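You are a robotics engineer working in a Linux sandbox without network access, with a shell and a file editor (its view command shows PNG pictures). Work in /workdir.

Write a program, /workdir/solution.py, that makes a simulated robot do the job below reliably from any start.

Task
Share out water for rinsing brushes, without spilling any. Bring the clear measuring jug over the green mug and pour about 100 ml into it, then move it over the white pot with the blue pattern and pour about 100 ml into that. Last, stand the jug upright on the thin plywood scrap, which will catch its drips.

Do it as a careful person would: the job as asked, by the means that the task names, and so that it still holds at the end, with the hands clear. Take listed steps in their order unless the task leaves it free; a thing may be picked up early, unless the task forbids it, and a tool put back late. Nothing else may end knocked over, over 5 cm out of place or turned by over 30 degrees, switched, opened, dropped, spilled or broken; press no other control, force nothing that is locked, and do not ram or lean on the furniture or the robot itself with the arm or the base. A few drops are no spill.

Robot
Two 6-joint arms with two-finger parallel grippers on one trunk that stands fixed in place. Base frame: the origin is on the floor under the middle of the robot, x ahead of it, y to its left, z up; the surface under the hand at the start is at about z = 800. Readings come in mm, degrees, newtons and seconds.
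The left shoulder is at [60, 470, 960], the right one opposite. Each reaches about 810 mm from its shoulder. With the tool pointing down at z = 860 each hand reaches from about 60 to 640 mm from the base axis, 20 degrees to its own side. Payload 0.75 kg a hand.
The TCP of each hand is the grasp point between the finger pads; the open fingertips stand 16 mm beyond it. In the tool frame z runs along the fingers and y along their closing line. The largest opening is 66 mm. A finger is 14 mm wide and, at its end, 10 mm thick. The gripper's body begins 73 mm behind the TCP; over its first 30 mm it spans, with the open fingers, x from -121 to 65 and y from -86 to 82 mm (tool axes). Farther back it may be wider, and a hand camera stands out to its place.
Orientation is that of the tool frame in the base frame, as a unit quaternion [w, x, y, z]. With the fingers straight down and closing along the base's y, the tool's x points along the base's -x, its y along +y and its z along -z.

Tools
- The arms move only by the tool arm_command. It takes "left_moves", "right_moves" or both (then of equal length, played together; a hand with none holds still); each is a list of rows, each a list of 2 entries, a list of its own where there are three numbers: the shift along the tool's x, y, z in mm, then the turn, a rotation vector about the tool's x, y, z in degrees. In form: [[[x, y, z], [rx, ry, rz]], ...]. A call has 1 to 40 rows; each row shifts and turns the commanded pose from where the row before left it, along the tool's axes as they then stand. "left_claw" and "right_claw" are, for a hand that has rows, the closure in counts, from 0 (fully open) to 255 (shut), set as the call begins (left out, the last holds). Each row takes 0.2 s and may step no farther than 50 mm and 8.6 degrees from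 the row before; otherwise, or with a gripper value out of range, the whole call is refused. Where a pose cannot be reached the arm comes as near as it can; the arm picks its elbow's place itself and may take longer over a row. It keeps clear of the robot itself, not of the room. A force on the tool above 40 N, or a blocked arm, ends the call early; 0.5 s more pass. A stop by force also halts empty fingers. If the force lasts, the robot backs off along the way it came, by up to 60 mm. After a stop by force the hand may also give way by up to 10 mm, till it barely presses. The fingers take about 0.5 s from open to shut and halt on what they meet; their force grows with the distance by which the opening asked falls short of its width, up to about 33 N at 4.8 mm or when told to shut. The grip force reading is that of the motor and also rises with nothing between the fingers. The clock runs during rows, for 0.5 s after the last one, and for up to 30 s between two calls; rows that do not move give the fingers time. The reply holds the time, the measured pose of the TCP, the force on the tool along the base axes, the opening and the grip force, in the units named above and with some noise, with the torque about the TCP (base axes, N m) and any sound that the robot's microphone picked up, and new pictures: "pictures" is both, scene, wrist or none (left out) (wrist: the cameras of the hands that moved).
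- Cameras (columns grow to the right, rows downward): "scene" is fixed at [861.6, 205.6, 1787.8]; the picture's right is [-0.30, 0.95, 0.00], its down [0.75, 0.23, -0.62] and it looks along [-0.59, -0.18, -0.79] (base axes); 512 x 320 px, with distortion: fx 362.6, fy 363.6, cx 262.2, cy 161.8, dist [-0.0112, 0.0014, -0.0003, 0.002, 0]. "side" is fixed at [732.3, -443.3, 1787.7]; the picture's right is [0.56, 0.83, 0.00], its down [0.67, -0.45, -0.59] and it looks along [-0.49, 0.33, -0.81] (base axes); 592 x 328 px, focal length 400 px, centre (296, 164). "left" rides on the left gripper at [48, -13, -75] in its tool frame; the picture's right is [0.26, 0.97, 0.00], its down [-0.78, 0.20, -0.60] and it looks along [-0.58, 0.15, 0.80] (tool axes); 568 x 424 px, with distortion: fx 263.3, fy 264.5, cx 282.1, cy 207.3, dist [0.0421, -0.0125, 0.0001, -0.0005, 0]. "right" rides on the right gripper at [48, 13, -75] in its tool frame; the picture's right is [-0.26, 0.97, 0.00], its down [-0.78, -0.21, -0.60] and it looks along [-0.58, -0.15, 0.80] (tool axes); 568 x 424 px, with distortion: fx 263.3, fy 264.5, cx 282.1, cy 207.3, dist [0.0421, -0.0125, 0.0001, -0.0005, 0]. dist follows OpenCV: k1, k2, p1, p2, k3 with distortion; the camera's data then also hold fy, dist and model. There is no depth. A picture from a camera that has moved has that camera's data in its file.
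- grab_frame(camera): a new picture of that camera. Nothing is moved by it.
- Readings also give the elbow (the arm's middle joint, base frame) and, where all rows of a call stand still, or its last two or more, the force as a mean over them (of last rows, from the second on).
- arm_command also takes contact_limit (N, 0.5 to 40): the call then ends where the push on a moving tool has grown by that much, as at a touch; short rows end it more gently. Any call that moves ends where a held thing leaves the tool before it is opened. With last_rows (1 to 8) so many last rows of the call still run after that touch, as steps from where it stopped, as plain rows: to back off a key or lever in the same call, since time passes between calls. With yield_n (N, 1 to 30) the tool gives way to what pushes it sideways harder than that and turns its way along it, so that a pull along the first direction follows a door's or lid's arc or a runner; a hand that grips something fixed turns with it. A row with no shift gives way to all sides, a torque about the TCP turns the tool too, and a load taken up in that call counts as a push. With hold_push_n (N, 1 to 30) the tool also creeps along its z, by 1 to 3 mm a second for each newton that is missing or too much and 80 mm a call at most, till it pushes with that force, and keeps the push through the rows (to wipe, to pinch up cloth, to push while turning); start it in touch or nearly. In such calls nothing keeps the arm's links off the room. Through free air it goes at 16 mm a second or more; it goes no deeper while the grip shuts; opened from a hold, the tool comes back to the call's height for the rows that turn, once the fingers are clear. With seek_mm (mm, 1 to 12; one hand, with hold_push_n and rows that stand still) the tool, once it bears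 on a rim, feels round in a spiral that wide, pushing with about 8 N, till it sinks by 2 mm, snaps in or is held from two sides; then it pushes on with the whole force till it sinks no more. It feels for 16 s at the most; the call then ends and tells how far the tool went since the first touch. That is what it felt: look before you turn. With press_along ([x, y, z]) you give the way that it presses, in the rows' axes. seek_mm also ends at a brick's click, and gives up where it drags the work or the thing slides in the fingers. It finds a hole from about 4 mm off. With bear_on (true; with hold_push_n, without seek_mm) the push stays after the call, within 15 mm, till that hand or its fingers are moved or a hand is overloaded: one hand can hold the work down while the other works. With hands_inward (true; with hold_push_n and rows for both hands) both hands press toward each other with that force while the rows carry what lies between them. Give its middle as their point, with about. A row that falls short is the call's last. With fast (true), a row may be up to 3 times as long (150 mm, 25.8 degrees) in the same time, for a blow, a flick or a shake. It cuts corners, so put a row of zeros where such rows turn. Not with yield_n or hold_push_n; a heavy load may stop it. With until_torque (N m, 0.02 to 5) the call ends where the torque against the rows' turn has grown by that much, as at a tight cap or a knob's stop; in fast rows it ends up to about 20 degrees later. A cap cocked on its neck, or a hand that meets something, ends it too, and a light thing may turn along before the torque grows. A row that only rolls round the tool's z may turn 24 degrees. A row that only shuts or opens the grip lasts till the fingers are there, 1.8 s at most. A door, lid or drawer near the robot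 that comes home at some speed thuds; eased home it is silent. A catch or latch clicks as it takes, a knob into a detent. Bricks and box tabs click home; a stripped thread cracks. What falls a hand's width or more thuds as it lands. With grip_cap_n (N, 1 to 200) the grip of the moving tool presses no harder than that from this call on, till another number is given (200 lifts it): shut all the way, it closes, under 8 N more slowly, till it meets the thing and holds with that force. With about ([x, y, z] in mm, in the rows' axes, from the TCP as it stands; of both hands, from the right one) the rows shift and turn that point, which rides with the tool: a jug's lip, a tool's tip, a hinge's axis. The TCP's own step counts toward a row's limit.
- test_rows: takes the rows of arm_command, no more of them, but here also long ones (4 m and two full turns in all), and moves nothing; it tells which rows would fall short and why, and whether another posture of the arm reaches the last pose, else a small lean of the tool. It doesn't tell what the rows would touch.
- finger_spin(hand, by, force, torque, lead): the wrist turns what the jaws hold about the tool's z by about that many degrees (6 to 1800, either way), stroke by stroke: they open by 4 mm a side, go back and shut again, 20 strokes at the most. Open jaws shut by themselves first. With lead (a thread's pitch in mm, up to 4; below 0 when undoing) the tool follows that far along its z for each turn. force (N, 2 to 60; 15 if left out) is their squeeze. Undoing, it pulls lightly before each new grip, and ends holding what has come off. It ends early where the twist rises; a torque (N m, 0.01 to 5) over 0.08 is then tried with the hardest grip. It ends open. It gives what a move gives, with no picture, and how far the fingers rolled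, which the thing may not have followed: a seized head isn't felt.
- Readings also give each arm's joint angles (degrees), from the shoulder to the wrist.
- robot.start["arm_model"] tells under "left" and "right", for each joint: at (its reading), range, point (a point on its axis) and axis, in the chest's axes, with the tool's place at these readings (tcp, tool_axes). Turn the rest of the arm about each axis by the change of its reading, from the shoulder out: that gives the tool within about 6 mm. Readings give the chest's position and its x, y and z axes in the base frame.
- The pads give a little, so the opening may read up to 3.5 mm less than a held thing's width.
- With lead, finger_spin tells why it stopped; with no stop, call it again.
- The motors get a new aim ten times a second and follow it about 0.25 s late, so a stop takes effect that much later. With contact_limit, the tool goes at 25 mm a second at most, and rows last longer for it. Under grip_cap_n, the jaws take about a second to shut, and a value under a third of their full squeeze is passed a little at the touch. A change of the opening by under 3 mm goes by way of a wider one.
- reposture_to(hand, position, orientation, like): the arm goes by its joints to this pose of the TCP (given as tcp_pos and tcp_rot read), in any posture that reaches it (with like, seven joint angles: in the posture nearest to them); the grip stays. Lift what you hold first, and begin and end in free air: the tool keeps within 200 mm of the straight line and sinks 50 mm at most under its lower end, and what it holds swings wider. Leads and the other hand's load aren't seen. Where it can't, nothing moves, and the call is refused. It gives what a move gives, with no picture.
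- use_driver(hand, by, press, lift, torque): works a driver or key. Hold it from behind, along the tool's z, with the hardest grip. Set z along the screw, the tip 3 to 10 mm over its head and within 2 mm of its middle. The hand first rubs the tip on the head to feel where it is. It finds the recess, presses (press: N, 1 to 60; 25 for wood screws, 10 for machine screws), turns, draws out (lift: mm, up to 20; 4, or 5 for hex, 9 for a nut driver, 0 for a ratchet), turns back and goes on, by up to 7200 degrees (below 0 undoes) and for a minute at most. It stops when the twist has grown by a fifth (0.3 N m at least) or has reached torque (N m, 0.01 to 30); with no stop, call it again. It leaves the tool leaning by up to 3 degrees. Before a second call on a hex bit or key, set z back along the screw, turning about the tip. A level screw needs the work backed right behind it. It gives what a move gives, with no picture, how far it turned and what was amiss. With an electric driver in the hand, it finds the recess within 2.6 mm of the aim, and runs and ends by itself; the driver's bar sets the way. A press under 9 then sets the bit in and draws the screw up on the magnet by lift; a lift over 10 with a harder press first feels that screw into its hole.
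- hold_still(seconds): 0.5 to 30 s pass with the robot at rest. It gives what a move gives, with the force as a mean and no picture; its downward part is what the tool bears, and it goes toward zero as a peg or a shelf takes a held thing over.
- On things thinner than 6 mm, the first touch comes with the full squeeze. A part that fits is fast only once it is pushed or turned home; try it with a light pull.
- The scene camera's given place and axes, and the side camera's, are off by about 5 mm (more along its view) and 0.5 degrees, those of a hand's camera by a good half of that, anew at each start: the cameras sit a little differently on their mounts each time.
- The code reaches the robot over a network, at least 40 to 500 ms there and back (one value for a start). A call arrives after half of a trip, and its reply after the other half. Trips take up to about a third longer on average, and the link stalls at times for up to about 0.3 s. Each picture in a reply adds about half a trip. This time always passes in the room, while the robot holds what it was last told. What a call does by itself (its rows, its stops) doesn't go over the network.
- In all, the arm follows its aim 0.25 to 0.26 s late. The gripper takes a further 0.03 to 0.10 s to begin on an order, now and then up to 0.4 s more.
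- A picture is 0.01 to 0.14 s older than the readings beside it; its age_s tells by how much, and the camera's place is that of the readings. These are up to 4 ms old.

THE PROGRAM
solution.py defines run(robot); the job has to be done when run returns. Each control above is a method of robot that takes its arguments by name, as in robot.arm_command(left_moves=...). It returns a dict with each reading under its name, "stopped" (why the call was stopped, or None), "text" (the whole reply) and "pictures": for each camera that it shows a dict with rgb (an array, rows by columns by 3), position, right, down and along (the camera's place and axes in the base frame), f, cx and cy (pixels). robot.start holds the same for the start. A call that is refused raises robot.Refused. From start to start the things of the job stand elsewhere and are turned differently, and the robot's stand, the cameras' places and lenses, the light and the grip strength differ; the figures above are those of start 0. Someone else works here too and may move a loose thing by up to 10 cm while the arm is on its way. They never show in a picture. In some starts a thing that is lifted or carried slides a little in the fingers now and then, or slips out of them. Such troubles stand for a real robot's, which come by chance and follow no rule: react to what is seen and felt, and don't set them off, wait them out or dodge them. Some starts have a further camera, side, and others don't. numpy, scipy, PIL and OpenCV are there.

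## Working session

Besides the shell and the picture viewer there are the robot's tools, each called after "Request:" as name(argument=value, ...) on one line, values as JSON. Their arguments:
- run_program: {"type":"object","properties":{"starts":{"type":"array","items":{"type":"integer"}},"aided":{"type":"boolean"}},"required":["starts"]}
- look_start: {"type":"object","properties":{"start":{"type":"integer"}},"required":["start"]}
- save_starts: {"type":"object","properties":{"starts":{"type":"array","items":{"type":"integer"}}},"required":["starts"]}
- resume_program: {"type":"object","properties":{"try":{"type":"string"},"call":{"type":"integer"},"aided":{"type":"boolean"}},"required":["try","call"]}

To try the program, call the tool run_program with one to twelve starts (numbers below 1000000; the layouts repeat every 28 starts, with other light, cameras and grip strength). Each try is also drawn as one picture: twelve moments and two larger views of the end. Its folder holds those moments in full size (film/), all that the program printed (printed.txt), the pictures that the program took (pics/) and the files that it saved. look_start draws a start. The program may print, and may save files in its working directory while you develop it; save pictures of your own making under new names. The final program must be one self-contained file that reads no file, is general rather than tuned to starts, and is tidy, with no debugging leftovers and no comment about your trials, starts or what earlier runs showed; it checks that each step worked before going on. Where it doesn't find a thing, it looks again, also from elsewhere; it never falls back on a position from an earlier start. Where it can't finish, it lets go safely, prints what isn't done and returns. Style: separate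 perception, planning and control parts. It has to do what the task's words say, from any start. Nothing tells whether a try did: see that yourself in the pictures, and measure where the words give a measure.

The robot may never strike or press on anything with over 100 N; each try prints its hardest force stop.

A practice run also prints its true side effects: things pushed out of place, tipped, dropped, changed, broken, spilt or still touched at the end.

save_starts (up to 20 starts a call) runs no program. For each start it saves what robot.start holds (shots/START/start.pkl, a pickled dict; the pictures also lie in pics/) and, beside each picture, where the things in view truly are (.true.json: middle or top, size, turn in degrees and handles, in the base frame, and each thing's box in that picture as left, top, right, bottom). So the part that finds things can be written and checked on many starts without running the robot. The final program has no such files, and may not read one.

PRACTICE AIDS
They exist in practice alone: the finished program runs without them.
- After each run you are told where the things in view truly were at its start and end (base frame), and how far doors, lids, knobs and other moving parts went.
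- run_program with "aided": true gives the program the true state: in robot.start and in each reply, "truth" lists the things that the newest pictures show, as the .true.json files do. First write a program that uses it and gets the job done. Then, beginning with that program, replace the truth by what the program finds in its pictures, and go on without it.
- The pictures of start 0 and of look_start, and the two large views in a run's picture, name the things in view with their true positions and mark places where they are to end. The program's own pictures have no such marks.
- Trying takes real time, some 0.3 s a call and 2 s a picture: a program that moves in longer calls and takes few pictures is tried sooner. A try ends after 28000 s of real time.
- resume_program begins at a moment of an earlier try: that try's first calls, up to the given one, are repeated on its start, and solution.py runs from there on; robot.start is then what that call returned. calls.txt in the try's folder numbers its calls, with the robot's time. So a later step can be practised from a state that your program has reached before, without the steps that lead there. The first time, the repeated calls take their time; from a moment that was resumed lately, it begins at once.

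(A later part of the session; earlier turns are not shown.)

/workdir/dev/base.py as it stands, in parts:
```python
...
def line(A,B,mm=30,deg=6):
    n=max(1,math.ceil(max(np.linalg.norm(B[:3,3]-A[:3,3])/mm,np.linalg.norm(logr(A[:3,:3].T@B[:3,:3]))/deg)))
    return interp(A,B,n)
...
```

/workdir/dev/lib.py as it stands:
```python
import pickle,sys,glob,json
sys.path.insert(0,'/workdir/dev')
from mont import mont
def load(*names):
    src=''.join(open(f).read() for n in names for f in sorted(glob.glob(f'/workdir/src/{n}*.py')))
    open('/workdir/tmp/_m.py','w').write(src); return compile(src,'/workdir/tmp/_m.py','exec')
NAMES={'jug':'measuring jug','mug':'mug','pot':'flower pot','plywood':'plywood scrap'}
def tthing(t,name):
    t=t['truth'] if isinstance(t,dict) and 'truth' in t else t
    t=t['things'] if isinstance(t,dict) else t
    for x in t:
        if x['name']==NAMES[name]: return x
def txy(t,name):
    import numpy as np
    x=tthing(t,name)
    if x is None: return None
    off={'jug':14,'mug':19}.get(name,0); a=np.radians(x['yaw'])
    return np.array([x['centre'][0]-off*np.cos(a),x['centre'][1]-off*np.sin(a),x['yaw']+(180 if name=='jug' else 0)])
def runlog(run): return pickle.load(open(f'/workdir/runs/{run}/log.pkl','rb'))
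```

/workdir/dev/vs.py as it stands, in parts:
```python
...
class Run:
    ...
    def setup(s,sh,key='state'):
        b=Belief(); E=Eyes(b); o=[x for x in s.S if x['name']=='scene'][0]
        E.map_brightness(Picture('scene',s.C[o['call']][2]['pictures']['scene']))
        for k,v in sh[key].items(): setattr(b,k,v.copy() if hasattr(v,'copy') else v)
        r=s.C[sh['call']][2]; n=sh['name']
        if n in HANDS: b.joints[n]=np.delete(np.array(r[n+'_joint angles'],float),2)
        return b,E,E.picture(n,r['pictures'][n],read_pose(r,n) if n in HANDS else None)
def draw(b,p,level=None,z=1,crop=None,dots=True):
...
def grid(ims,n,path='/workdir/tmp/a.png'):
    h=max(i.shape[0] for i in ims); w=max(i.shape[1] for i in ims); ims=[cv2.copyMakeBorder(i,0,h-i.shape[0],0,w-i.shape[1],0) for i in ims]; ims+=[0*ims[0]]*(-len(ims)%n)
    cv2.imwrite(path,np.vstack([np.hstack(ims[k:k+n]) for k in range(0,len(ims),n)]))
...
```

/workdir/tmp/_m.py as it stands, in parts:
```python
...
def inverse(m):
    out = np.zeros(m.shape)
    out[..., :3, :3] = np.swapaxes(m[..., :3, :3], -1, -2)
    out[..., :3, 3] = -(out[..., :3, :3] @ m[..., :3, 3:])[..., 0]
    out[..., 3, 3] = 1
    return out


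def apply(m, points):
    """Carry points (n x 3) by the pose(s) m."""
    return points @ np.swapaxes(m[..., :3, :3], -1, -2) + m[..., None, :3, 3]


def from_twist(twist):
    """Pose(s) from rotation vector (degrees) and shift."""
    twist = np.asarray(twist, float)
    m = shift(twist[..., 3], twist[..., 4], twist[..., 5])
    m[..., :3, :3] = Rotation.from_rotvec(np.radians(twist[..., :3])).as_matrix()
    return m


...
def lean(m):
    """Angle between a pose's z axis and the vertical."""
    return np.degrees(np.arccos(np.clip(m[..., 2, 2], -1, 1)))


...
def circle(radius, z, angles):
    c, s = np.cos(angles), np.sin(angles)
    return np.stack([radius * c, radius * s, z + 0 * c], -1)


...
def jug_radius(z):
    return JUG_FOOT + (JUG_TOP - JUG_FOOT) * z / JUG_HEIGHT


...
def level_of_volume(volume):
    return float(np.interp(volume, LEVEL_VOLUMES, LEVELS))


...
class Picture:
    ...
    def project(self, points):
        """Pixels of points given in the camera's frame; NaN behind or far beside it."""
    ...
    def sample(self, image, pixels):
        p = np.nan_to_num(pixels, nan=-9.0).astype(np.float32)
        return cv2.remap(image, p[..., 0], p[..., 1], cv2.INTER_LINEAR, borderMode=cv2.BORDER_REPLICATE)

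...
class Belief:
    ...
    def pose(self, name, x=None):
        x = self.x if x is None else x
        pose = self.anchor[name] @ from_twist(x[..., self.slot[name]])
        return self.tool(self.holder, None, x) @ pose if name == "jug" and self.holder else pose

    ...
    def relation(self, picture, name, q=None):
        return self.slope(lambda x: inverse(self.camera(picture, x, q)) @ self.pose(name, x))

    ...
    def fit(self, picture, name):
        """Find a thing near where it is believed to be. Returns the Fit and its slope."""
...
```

```bash
cd /workdir/dev; python vs.py 017_start14; python vs.py 017_start14 72 79 86 88 35 45
```

```text
7 scene [] {'mug': (0.81, 96), 'plywood': (0.85, 65), 'pot': (0.96, 63), 'jug': (0.83, 85)}
8 side [] {'mug': (0.89, 97), 'plywood': (0.92, 60), 'pot': (0.94, 81), 'jug': (1.0, 84)}
3 left [] {'mug': (0.79, 96), 'plywood': (0.84, 70), 'jug': (0.98, 43)}
4 right [] {'plywood': (0.94, 33), 'pot': (0.76, 22), 'jug': (0.9, 68)}
10 left ['mug'] {'mug': (0.69, 93), 'plywood': (0.92, 48), 'jug': (0.87, 38)}
12 left ['plywood'] {'mug': (0.75, 65), 'plywood': (0.83, 70)}
15 right ['pot'] {'pot': (0.84, 53)}
17 right ['jug'] {'mug': (1.0, 39), 'plywood': (0.74, 35), 'jug': (0.73, 111)}
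21 right ['jug'] {'mug': (0.9, 30), 'plywood': (0.97, 36), 'jug': (0.84, 107)}
25 right ['jug'] {}
26 scene ['jug'] {'mug': (0.79, 96), 'plywood': (0.86, 65), 'pot': (0.98, 63), 'jug': (0.82, 112)}
27 side ['jug'] {'mug': (0.89, 97), 'plywood': (0.92, 60), 'pot': (0.95, 82), 'jug': (0.93, 117)}
35 left ['jug', 'mug'] {'mug': (0.74, 65), 'plywood': (0.84, 70), 'pot': (0.69, 41), 'jug': (0.64, 67)}
35 left LEVEL 42.12638475071877
37 left ['jug', 'mug'] {'mug': (0.73, 67), 'plywood': (0.67, 70), 'pot': (0.67, 40), 'jug': (0.65, 77)}
40 left ['jug', 'mug'] {'mug': (0.61, 66), 'plywood': (0.7, 70), 'jug': (0.62, 78)}
45 left ['jug', 'mug'] {'mug': (0.73, 66), 'plywood': (0.84, 70), 'jug': (0.67, 68)}
45 left LEVEL 35.10025039461583
48 left ['jug', 'mug'] {'mug': (0.73, 66), 'plywood': (0.66, 70), 'pot': (0.67, 40), 'jug': (0.67, 78)}
51 left ['jug', 'mug'] {'mug': (0.65, 66), 'plywood': (0.71, 70), 'jug': (0.73, 78)}
56 left ['jug', 'mug'] {'mug': (0.73, 66), 'plywood': (0.83, 70), 'jug': (0.62, 67)}
56 left LEVEL 30.854681890115494
59 left ['jug', 'mug'] {'mug': (0.71, 66), 'plywood': (0.67, 70), 'pot': (0.67, 40), 'jug': (0.67, 77)}
62 left ['jug', 'mug'] {'mug': (0.73, 66), 'plywood': (0.71, 70), 'jug': (0.71, 77)}
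67 left ['jug', 'mug'] {'mug': (0.7, 66), 'plywood': (0.77, 70), 'pot': (0.67, 40), 'jug': (0.65, 67)}
67 left LEVEL 29.604681890115494
72 left ['jug', 'pot'] {}
73 scene ['pot'] {'mug': (0.78, 85), 'plywood': (0.7, 27), 'pot': (0.81, 60), 'jug': (0.77, 87)}
74 side ['pot'] {'mug': (0.88, 95), 'plywood': (0.85, 41), 'pot': (0.87, 81), 'jug': (0.85, 89)}
79 left ['jug', 'pot'] {}
80 scene ['pot'] {'mug': (0.68, 65), 'pot': (0.79, 58), 'jug': (0.79, 86)}
81 side ['pot'] {'mug': (0.83, 95), 'plywood': (0.86, 43), 'pot': (0.95, 81), 'jug': (0.85, 88)}
86 left ['jug', 'pot'] {'pot': (0.62, 49)}
88 left ['jug', 'pot'] {'pot': (0.68, 63)}
```

View /workdir/tmp/a.png

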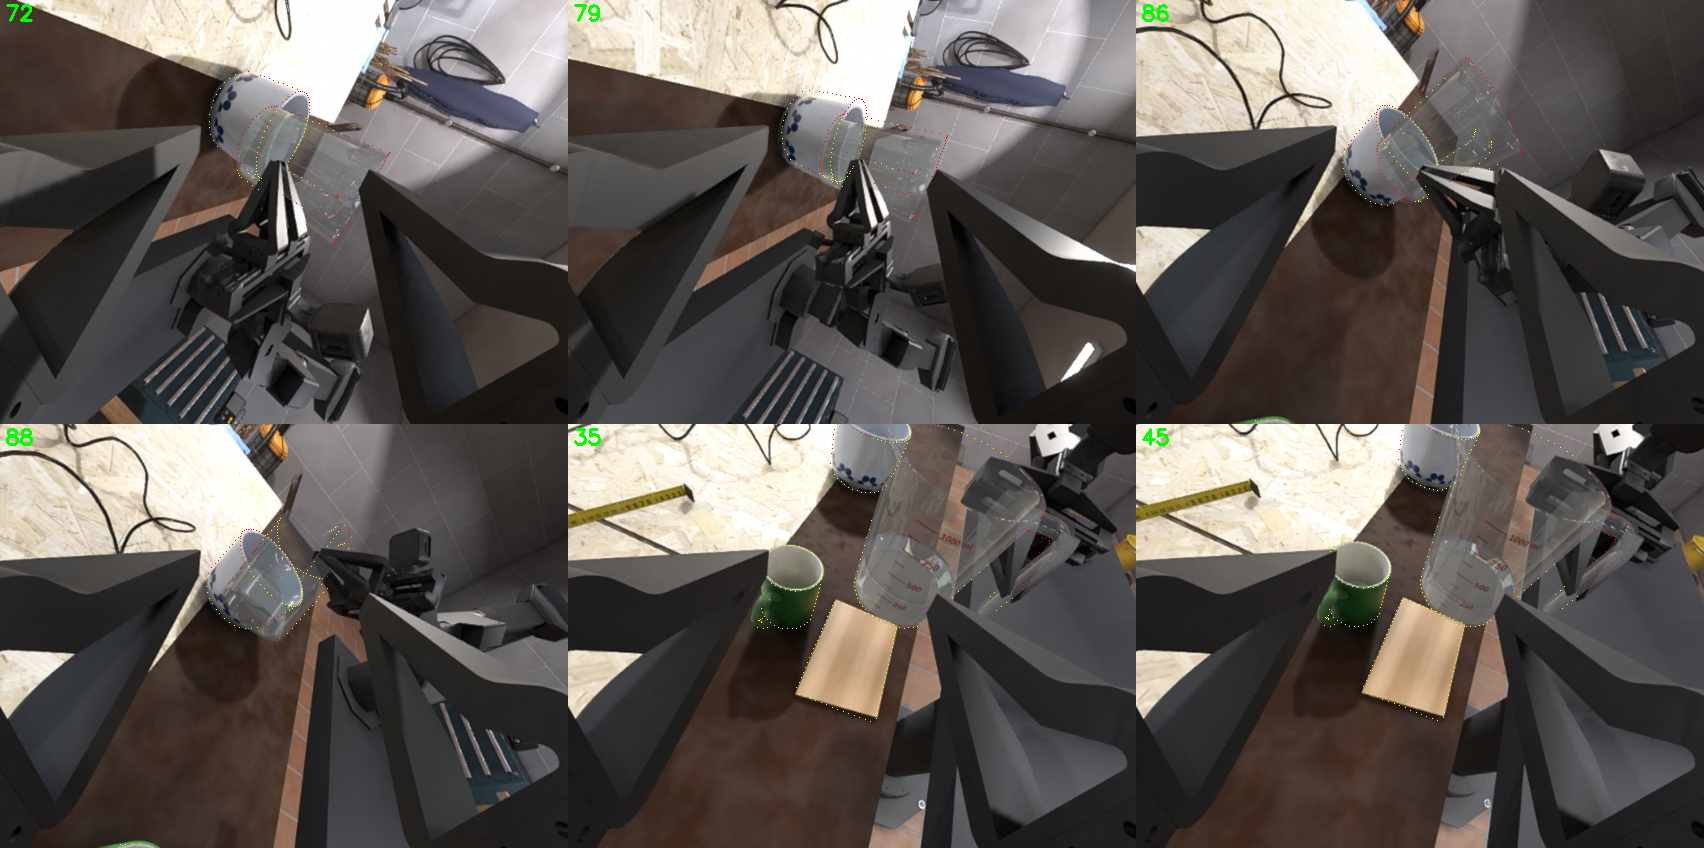

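```bash
cd /workdir; ls runs/017_start14 runs/017_start14/film runs/015_start40 runs/015_start40/pics | head -100; cat dev/x3.py | head -80
```

```text
runs/015_start40:
calls.pkl
calls.txt
film
film.png
pics
printed.txt
solution.py

runs/015_start40/pics:
000_left.json
000_left.png
000_right.json
000_right.png
000_scene.json
000_scene.png
000_side.json
000_side.png
003_left.json
003_left.png
004_right.json
004_right.png
008_scene.json
008_scene.png
009_side.json
009_side.png
012_right.json
012_right.png
017_right.json
017_right.png
023_right.json
023_right.png
034_scene.json
034_scene.png
036_scene.json
036_scene.png
038_scene.json
038_scene.png
040_scene.json
040_scene.png
042_scene.json
042_scene.png
044_scene.json
044_scene.png
046_scene.json
046_scene.png
048_scene.json
048_scene.png
051_scene.json
051_scene.png
053_scene.json
053_scene.png
055_scene.json
055_scene.png
057_scene.json
057_scene.png
059_scene.json
059_scene.png
061_scene.json
061_scene.png
063_scene.json
063_scene.png
065_scene.json
065_scene.png
067_scene.json
067_scene.png
069_scene.json
069_scene.png
071_scene.json
071_scene.png
073_scene.json
073_scene.png
075_scene.json
075_scene.png
077_scene.json
077_scene.png
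079_scene.json
079_scene.png
081_scene.json
081_scene.png
083_scene.json
083_scene.png
085_scene.json
085_scene.png
087_scene.json
087_scene.png
089_scene.json
089_scene.png
091_scene.json
091_scene.png
093_scene.json
093_scene.png
095_scene.json
095_scene.png
097_scene.json
097_scene.png
098_scene.json
098_scene.png

runs/017_start14:
def _run(log):
    j=Job(log); b=j.belief; A=j.arms; P=j.planner; j.survey()
    top=lambda:b.pose('jug')[:3,3]+[0,0,90]
    for k in range(3):
        if 'jug' in b.unturned: j.look('right',top(),['jug'],lambda x:inverse(b.tool('right',None,x))@b.pose('jug',x),(75,85),(230,300))
    def jugerr():
        t=_true(log,'jug'); m=_true(log,'mug'); return _r([*(b.pose('jug')[:2,3]-t[:2]),wrap(heading(b.pose('jug'))-t[2])],1)
    last=[None]
    def inhand(tag,H,grasp):
        log.grab_frame(camera='scene'); t=log.truth['measuring jug']; off=np.r_[_OFF,0]
        K=inverse(b.tool(H)@inverse(grasp.tool)); c=apply(K,np.array([t['centre']])+off)[0]; h=apply(K,np.array(t['handles'])+off)[0]; v=c-h
        now=np.r_[c,h]
        if last[0] is None or np.abs(now-last[0]).max()>2.1 or tag in('in','shut','end'):
            print(f"  {tag} t{A.reply['t']} z{t['centre'][2]-872:.0f} c{_r(c-[-14,0,72.5])} h{_r(h-[-94.5,0,80])} droop {-math.degrees(math.atan2(v[2],v[0]))-5.3:.0f} yaw {math.degrees(math.atan2(v[1],v[0])):.0f} tilt {t['tilt']}/{lean(inverse(K)):.0f} w{b.opening[H]:.1f} f{A.reply[H+'_grip_force']:.0f}")
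            last[0]=now
    for height,pitch,deep in [(0,0,0)]:
        opts=[(P.stand_cost(H,g,b.pose('jug')[None],w)[0]+(H=='left'),H,s,w,g) for H in HANDS for s,g in enumerate(GRASPS) for w in WRISTS if not g.pours]
        c,H,s,w,g=min(opts,key=lambda o:o[0]); print('grasp',height,pitch,deep,H,s,w,round(c,1))
        if not np.isfinite(c): continue
        j.rest(OTHER[H])
        for k in range(4):
            q=P.stand_postures(H,g,b.pose('jug'),w)[0][-1]; goal=lambda x:inverse(b.tool(H,q,x))@b.pose('jug',x)@g.tool
            S=b.slope(goal)[1]; sd=np.sqrt(np.diag(S@b.cov@S.T))
            if np.linalg.norm(sd[3:])<2.5 and k: break
            pic,seen=j.look(H,top(),['jug'],goal)
        global _OFF; _OFF=np.mean([b.pose(n)[:2,3]-_true(log,n)[:2] for n in('mug','pot','plywood')],0)
        A.fingers(H,g.opening); _,way_up=P.stand_postures(H,g,b.pose('jug'),w)
        low=g; way_in=P.stand_postures(H,low,b.pose('jug'),w)[0]
        if not j.go(H,way_in[0]): print('no route'); continue
        j.snap(H)
        A.follow(H,way_in,A.SLOW); A.settle(H,2.5,2)
        if height>92: A.follow(H,np.array([way_in[-1],way_up[0]]),A.SLOW); A.settle(H,2,2)
        inhand('in',H,g)
        A.fingers(H,0); inhand('shut',H,g); stand=b.pose('jug'); b.anchor['jug']=g.hanging; b.forget('jug',np.eye(6)); b.holder=H; sag=A.sag[H].copy()
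        up=way_up[np.isfinite(P.strain(way_up))&(np.abs(way_up[:,4])>10)][:5]
        for k in range(1,len(up)): A.follow(H,up[k-1:k+1],A.SLOW); inhand(f'up{k}',H,g)
        A.settle(H,3,1)
        for k in range(4):
            A.follow(H,up[::-1][:4],A.SLOW); inhand(f'd{k}',H,g); A.follow(H,up[-4:],A.SLOW); inhand(f'u{k}',H,g)
        inhand('end',H,g)
        A.follow(H,up[::-1][:-1],A.SLOW); A.sag[H]=(A.sag[H]+sag)/2; A.follow(H,up[:2][::-1],A.SLOW); A.sag[H]=sag; A.send(H,[A.aim[H]])
        A.fingers(H,g.opening); A.follow(H,way_in[::-1],A.SLOW); b.holder=None; b.stand('jug',*stand[:2,3],heading(stand),8,8)
VARIANTS=[(74,12,1)]
```

```bash
cd /workdir; ls runs/017_start14/film runs/017_start14/pics | head -120; ls runs/*/film | head -30
```

```text
runs/017_start14/film:
00_0s.png
01_39s.png
02_51s.png
03_71s.png
04_93s.png
05_114s.png
06_130s.png
07_161s.png
08_193s.png
09_234s.png
10_261s.png
11_296s.png

runs/017_start14/pics:
000_left.json
000_left.png
000_right.json
000_right.png
000_scene.json
000_scene.png
000_side.json
000_side.png
003_left.json
003_left.png
004_right.json
004_right.png
008_scene.json
008_scene.png
009_side.json
009_side.png
012_left.json
012_left.png
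015_left.json
015_left.png
019_right.json
019_right.png
022_right.json
022_right.png
028_right.json
028_right.png
034_right.json
034_right.png
035_scene.json
035_scene.png
036_side.json
036_side.png
048_left.json
048_left.png
051_left.json
051_left.png
055_left.json
055_left.png
061_left.json
061_left.png
065_left.json
065_left.png
068_left.json
068_left.png
075_left.json
075_left.png
079_left.json
079_left.png
082_left.json
082_left.png
088_left.json
088_left.png
095_left.json
095_left.png
096_scene.json
096_scene.png
097_side.json
097_side.png
102_left.json
102_left.png
103_scene.json
103_scene.png
104_side.json
104_side.png
110_left.json
110_left.png
112_left.json
112_left.png
runs/003_start9/film:
00_0s.png
01_7s.png
02_7s.png
03_14s.png
04_14s.png
05_20s.png
06_20s.png
07_26s.png
08_26s.png
09_31s.png
10_31s.png
11_31s.png

runs/004_start18/film:
00_0s.png
01_4s.png
02_10s.png
03_18s.png
04_23s.png
05_31s.png
06_38s.png
07_44s.png
08_50s.png
09_55s.png
10_65s.png
11_65s.png

runs/005_start18/film:
00_0s.png
```

View /workdir/runs/017_start14/film.png

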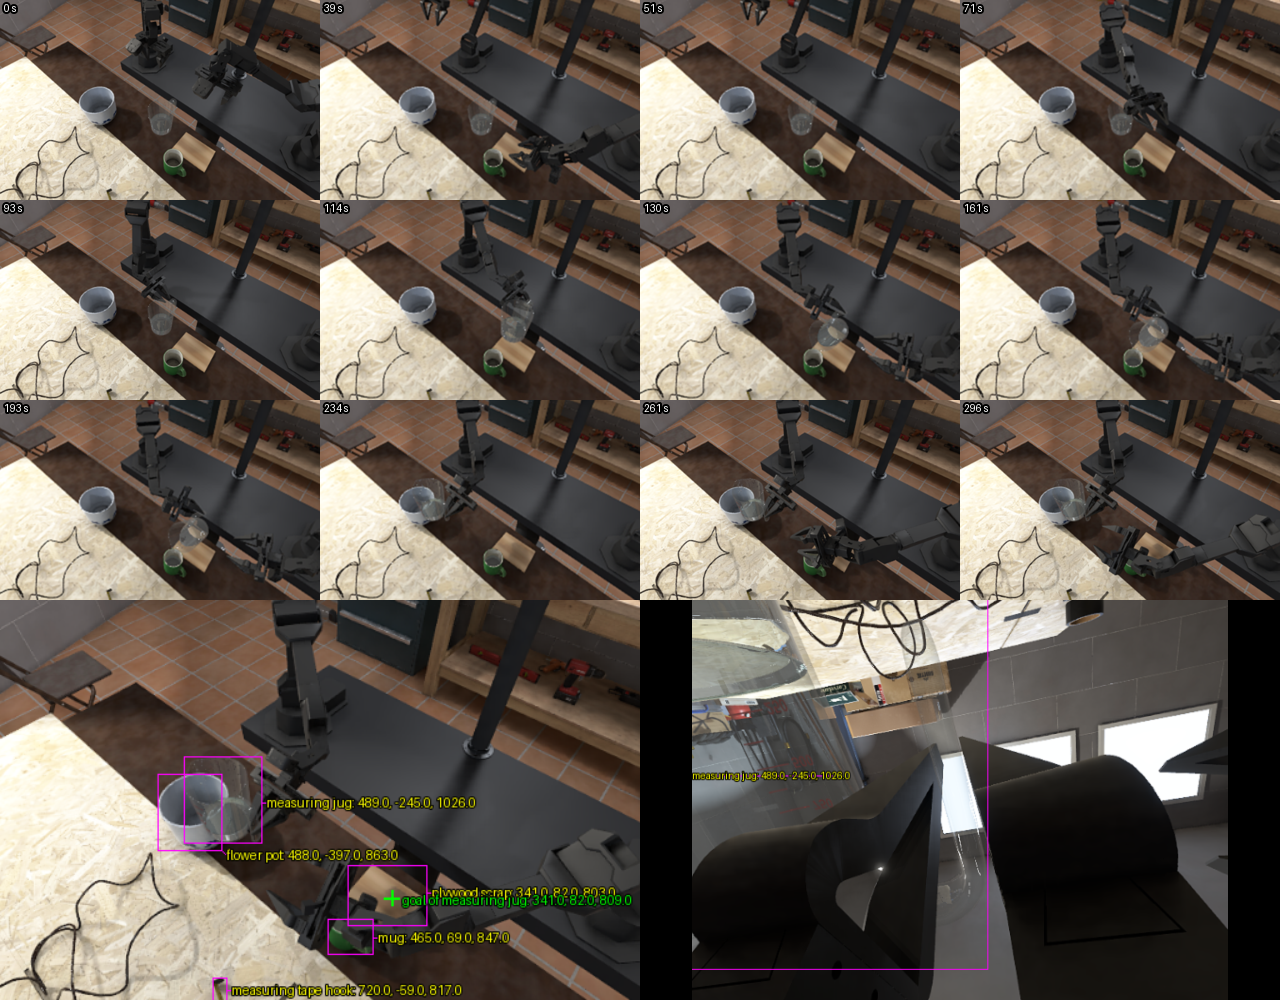

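```bash
cd /workdir/dev; cat > z1.py <<'E'
from vs import *
R=Run(sys.argv[1]); ims=[]
for c in map(int,sys.argv[2:]):
    sh=[x for x in R.S if x['call']==c and x['kind']=='obs'][-1]; lv=[x['level'] for x in R.S if x['call']==c and x['kind']=='level']
    b,E,p=R.setup(sh,'after')
    ims+=[draw(b,p,lv[0] if lv else None,z=3,crop=760,dots=d) for d in (False,True)]
grid(ims,2)
E
python z1.py 017_start14 35 67
```

```text
(no output)
```

View /workdir/tmp/a.png

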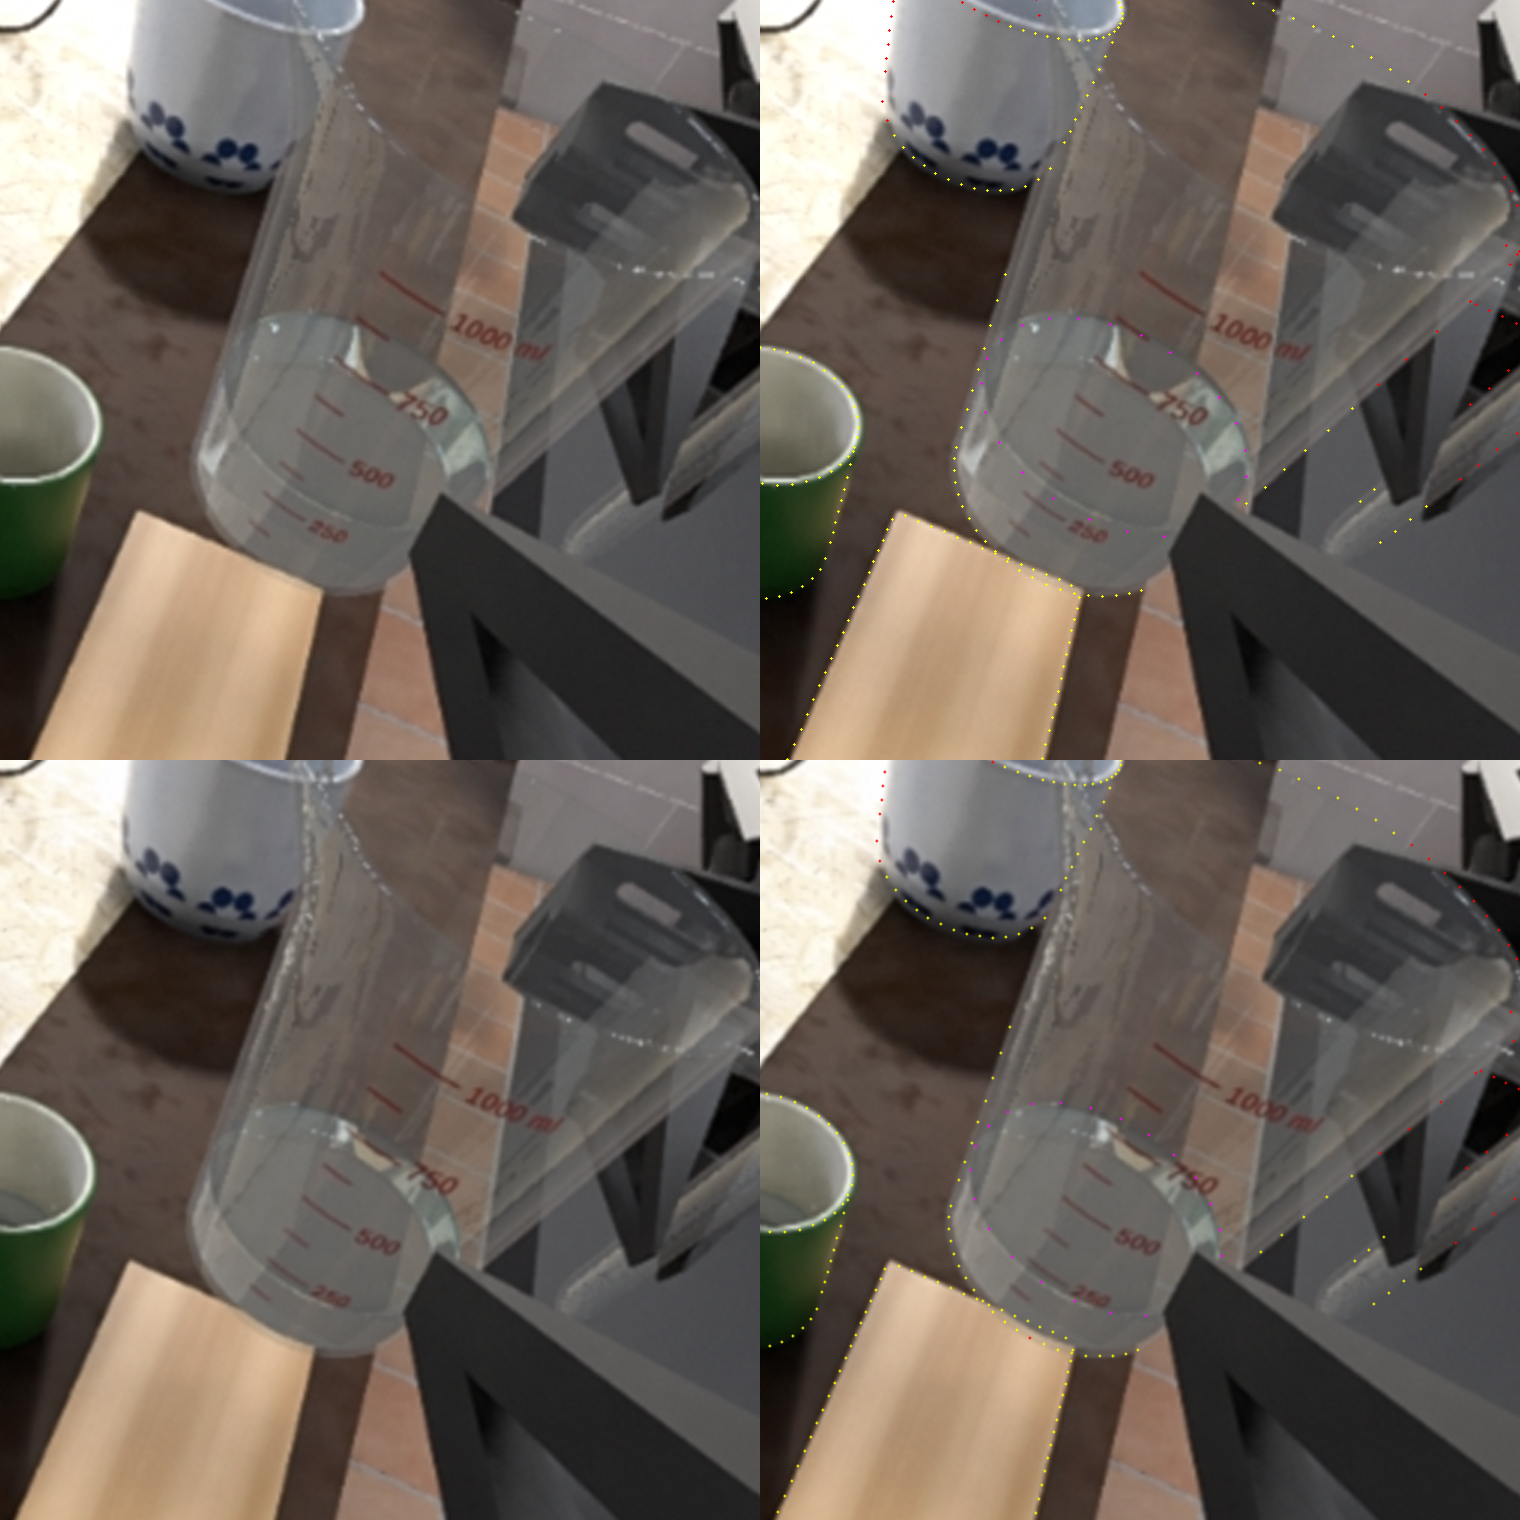

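```bash
cd /workdir/dev; cat > z2.py <<'E'
from vs import *
R=Run(sys.argv[1]); ims=[]
for c in map(int,sys.argv[2:]):
    sh=[x for x in R.S if x['call']==c and x['kind']=='obs'][-1]
    b,E,p=R.setup(sh,'after'); f,_=b.fit(p,'jug'); pose=b.relation(p,'jug')[0]@from_twist(f.twist)
    A,Z=np.meshgrid(np.radians(np.arange(40,150,.25)),np.arange(150,-5,-.25))
    px=p.project(apply(pose,circle(jug_radius(Z),Z,A).reshape(-1,3))).reshape(*A.shape,2)
    im=p.sample(p.rgb[...,::-1].copy(),px).copy()
    for z in range(0,150,10): cv2.line(im,(0,(150-z)*4),(8,(150-z)*4),(0,255,0)); cv2.putText(im,str(z),(10,(150-z)*4+4),0,.35,(0,255,0))
    for a in range(50,150,10): cv2.line(im,((a-40)*4,0),((a-40)*4,8),(0,255,0)); cv2.putText(im,str(a),((a-40)*4-8,20),0,.35,(0,255,0))
    for v in range(125,1001,125): y=round((150-level_of_volume(v))*4); cv2.line(im,(60,y),(85,y),(255,255,0))
    ims.append(im); print(c,f.share,inverse(pose)[:3,3])
grid(ims,4)
E
python z2.py 017_start14 35 45 67 37 40 21 17 62
```

```text
35 0.6077526427928468 [ 31.3 229.7 226.9]
45 0.6586900730235616 [ 38.  231.8 223.6]
67 0.6371005079354148 [ 45.2 228.6 224.6]
37 0.6793599615100396 [-134.   237.9  208.1]
40 0.6253382667884166 [-163.4  231.2  173.2]
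21 0.8366463414743751 [-136.    68.1  295. ]
17 0.9059924624109792 [ 69.5 -30.2 324.9]
62 0.7136800187130067 [-165.6  228.6  165.2]
```

View /workdir/tmp/a.png

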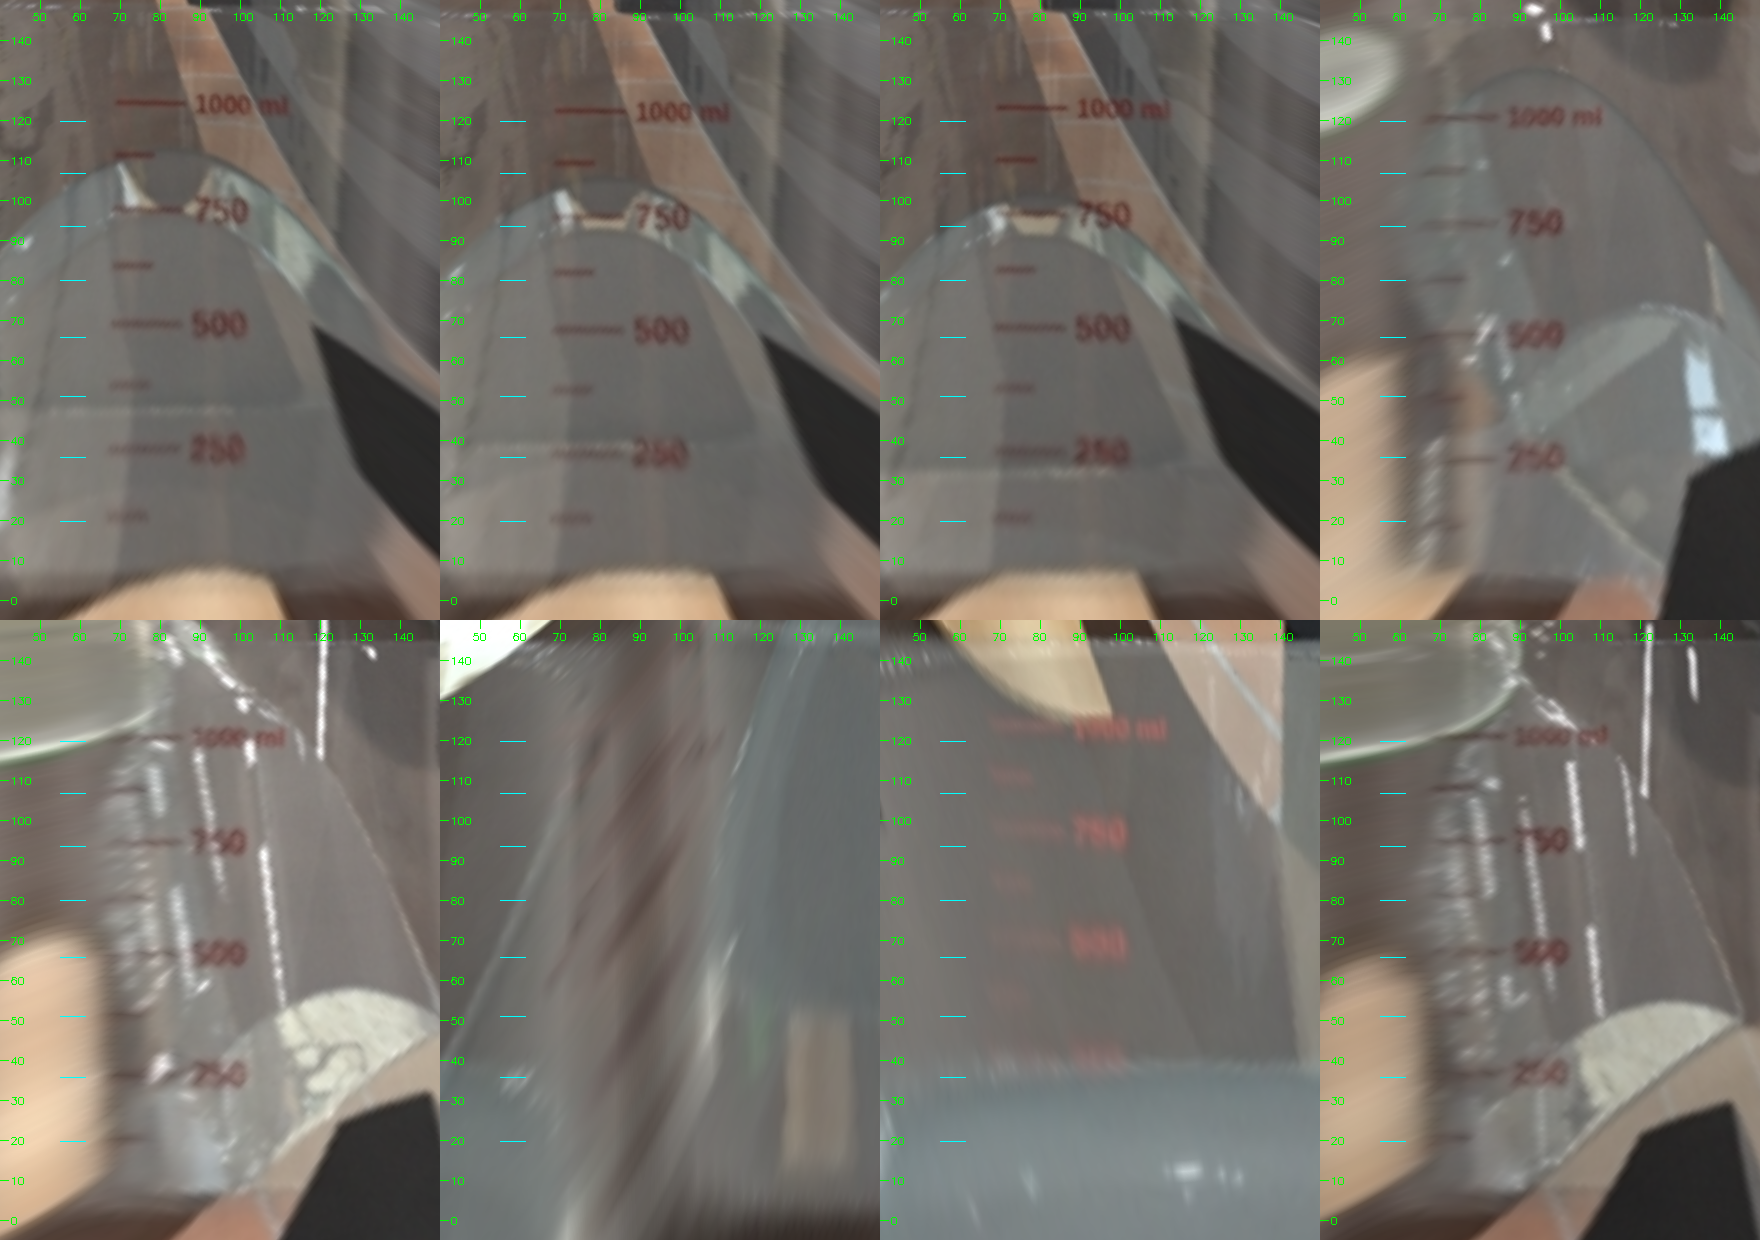

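```bash
cd /workdir/dev; cat > z3.py <<'E'
from vs import *
R=Run(sys.argv[1])
for sh in R.S:
    if sh['kind']!='obs' or not sh['state']['holder']: continue
    r=R.C[sh['call']][2]; t=tthing(r,'jug') if r.get('truth') else None
    b,E,p=R.setup(sh,'after'); P=b.pose('jug'); b0=R.setup(sh,'state')[0]
    print(sh['call'],sh['name'],r.get('t'),round(lean(b0.pose('jug')),1),round(lean(P),1),t and {k:t[k] for k in t if k not in('name','box')}, apply(P,np.array([[-14,0,72.5],[-94.5,0,80]])).round())
E
python z3.py 017_start14 | cut -c1-330 | head -50
```

```text
35 left 122.0 0.7 1.2 {'centre': [320.0, 51.0, 1000.0], 'size': [173.0, 120.0, 145.0], 'yaw': 178.0, 'tilt': 1, 'foot_top_z': [927.0, 1074.0], 'handles': [[239.0, 54.0, 1007.0]]} [[ 324.   51. 1000.]
 [ 244.   54. 1009.]]
37 left 130.3 51.3 50.2 {'centre': [344.0, 49.0, 965.0], 'size': [173.0, 120.0, 145.0], 'yaw': 179.0, 'tilt': 50, 'foot_top_z': [852.0, 1078.0], 'handles': [[297.0, 50.0, 1031.0]]} [[ 348.   48.  965.]
 [ 303.   48. 1032.]]
40 left 139.0 63.6 63.2 {'centre': [350.0, 50.0, 967.0], 'size': [173.0, 120.0, 145.0], 'yaw': 179.0, 'tilt': 63, 'foot_top_z': [857.0, 1078.0], 'handles': [[320.0, 51.0, 1042.0]]} [[ 355.   51.  968.]
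 [ 326.   50. 1043.]]
45 left 152.7 0.7 0.1 {'centre': [320.0, 50.0, 996.0], 'size': [173.0, 120.0, 145.0], 'yaw': 179.0, 'tilt': 1, 'foot_top_z': [922.0, 1070.0], 'handles': [[240.0, 50.0, 1003.0]]} [[ 325.   49.  997.]
 [ 245.   50. 1005.]]
48 left 162.1 54.4 53.9 {'centre': [343.0, 49.0, 959.0], 'size': [173.0, 120.0, 145.0], 'yaw': 179.0, 'tilt': 54, 'foot_top_z': [846.0, 1073.0], 'handles': [[301.0, 49.0, 1028.0]]} [[ 348.   48.  960.]
 [ 306.   48. 1029.]]
51 left 170.5 65.7 65.7 {'centre': [352.0, 50.0, 970.0], 'size': [173.0, 120.0, 145.0], 'yaw': 179.0, 'tilt': 65, 'foot_top_z': [860.0, 1080.0], 'handles': [[325.0, 51.0, 1046.0]]} [[ 357.   50.  971.]
 [ 331.   50. 1047.]]
56 left 183.8 0.5 0.5 {'centre': [318.0, 49.0, 997.0], 'size': [173.0, 120.0, 145.0], 'yaw': 179.0, 'tilt': 1, 'foot_top_z': [922.0, 1071.0], 'handles': [[238.0, 50.0, 1003.0]]} [[ 323.   49.  997.]
 [ 243.   50. 1005.]]
59 left 193.7 55.9 55.5 {'centre': [345.0, 48.0, 959.0], 'size': [173.0, 120.0, 145.0], 'yaw': 179.0, 'tilt': 55, 'foot_top_z': [846.0, 1072.0], 'handles': [[304.0, 49.0, 1029.0]]} [[ 350.   47.  959.]
 [ 310.   47. 1030.]]
62 left 201.5 66.3 66.0 {'centre': [353.0, 50.0, 970.0], 'size': [173.0, 120.0, 145.0], 'yaw': 179.0, 'tilt': 66, 'foot_top_z': [861.0, 1080.0], 'handles': [[326.0, 51.0, 1047.0]]} [[ 358.   50.  971.]
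 [ 332.   51. 1047.]]
67 left 215.5 0.7 0.4 {'centre': [317.0, 51.0, 995.0], 'size': [173.0, 120.0, 145.0], 'yaw': -180.0, 'tilt': 1, 'foot_top_z': [921.0, 1070.0], 'handles': [[236.0, 50.0, 1001.0]]} [[ 322.   50.  996.]
 [ 241.   50. 1003.]]
72 left 243.1 0.2 0.2 {'centre': [489.0, -248.0, 1023.0], 'size': [173.0, 120.0, 145.0], 'yaw': 89.0, 'tilt': 1, 'foot_top_z': [948.0, 1098.0], 'handles': [[490.0, -168.0, 1029.0]]} [[ 493. -249. 1023.]
 [ 494. -168. 1031.]]
73 scene None 0.2 1.1 {'centre': [489.0, -248.0, 1023.0], 'size': [173.0, 120.0, 145.0], 'yaw': 89.0, 'tilt': 1, 'foot_top_z': [948.0, 1098.0], 'handles': [[491.0, -168.0, 1029.0]]} [[ 493. -249. 1024.]
 [ 494. -169. 1030.]]
74 side None 1.1 1.2 {'centre': [489.0, -248.0, 1023.0], 'size': [173.0, 120.0, 145.0], 'yaw': 89.0, 'tilt': 1, 'foot_top_z': [948.0, 1098.0], 'handles': [[491.0, -168.0, 1029.0]]} [[ 494. -249. 1024.]
 [ 494. -168. 1030.]]
79 left 258.2 1.4 1.4 {'centre': [490.0, -248.0, 1023.0], 'size': [173.0, 120.0, 145.0], 'yaw': 89.0, 'tilt': 1, 'foot_top_z': [948.0, 1098.0], 'handles': [[491.0, -168.0, 1029.0]]} [[ 495. -249. 1024.]
 [ 496. -169. 1030.]]
80 scene None 1.4 1.6 {'centre': [490.0, -248.0, 1023.0], 'size': [173.0, 120.0, 145.0], 'yaw': 89.0, 'tilt': 1, 'foot_top_z': [948.0, 1098.0], 'handles': [[491.0, -168.0, 1029.0]]} [[ 494. -249. 1023.]
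 [ 495. -168. 1029.]]
81 side None 1.6 1.6 {'centre': [490.0, -248.0, 1023.0], 'size': [173.0, 120.0, 145.0], 'yaw': 89.0, 'tilt': 1, 'foot_top_z': [948.0, 1098.0], 'handles': [[491.0, -168.0, 1029.0]]} [[ 494. -249. 1023.]
 [ 495. -169. 1029.]]
86 left 277.6 1.7 1.7 {'centre': [490.0, -248.0, 1022.0], 'size': [173.0, 120.0, 145.0], 'yaw': 89.0, 'tilt': 1, 'foot_top_z': [947.0, 1097.0], 'handles': [[491.0, -168.0, 1028.0]]} [[ 495. -249. 1022.]
 [ 495. -168. 1027.]]
88 left 286.0 56.4 56.4 {'centre': [490.0, -272.0, 987.0], 'size': [173.0, 120.0, 145.0], 'yaw': 90.0, 'tilt': 56, 'foot_top_z': [875.0, 1100.0], 'handles': [[491.0, -233.0, 1058.0]]} [[ 495. -272.  986.]
 [ 495. -234. 1057.]]
```

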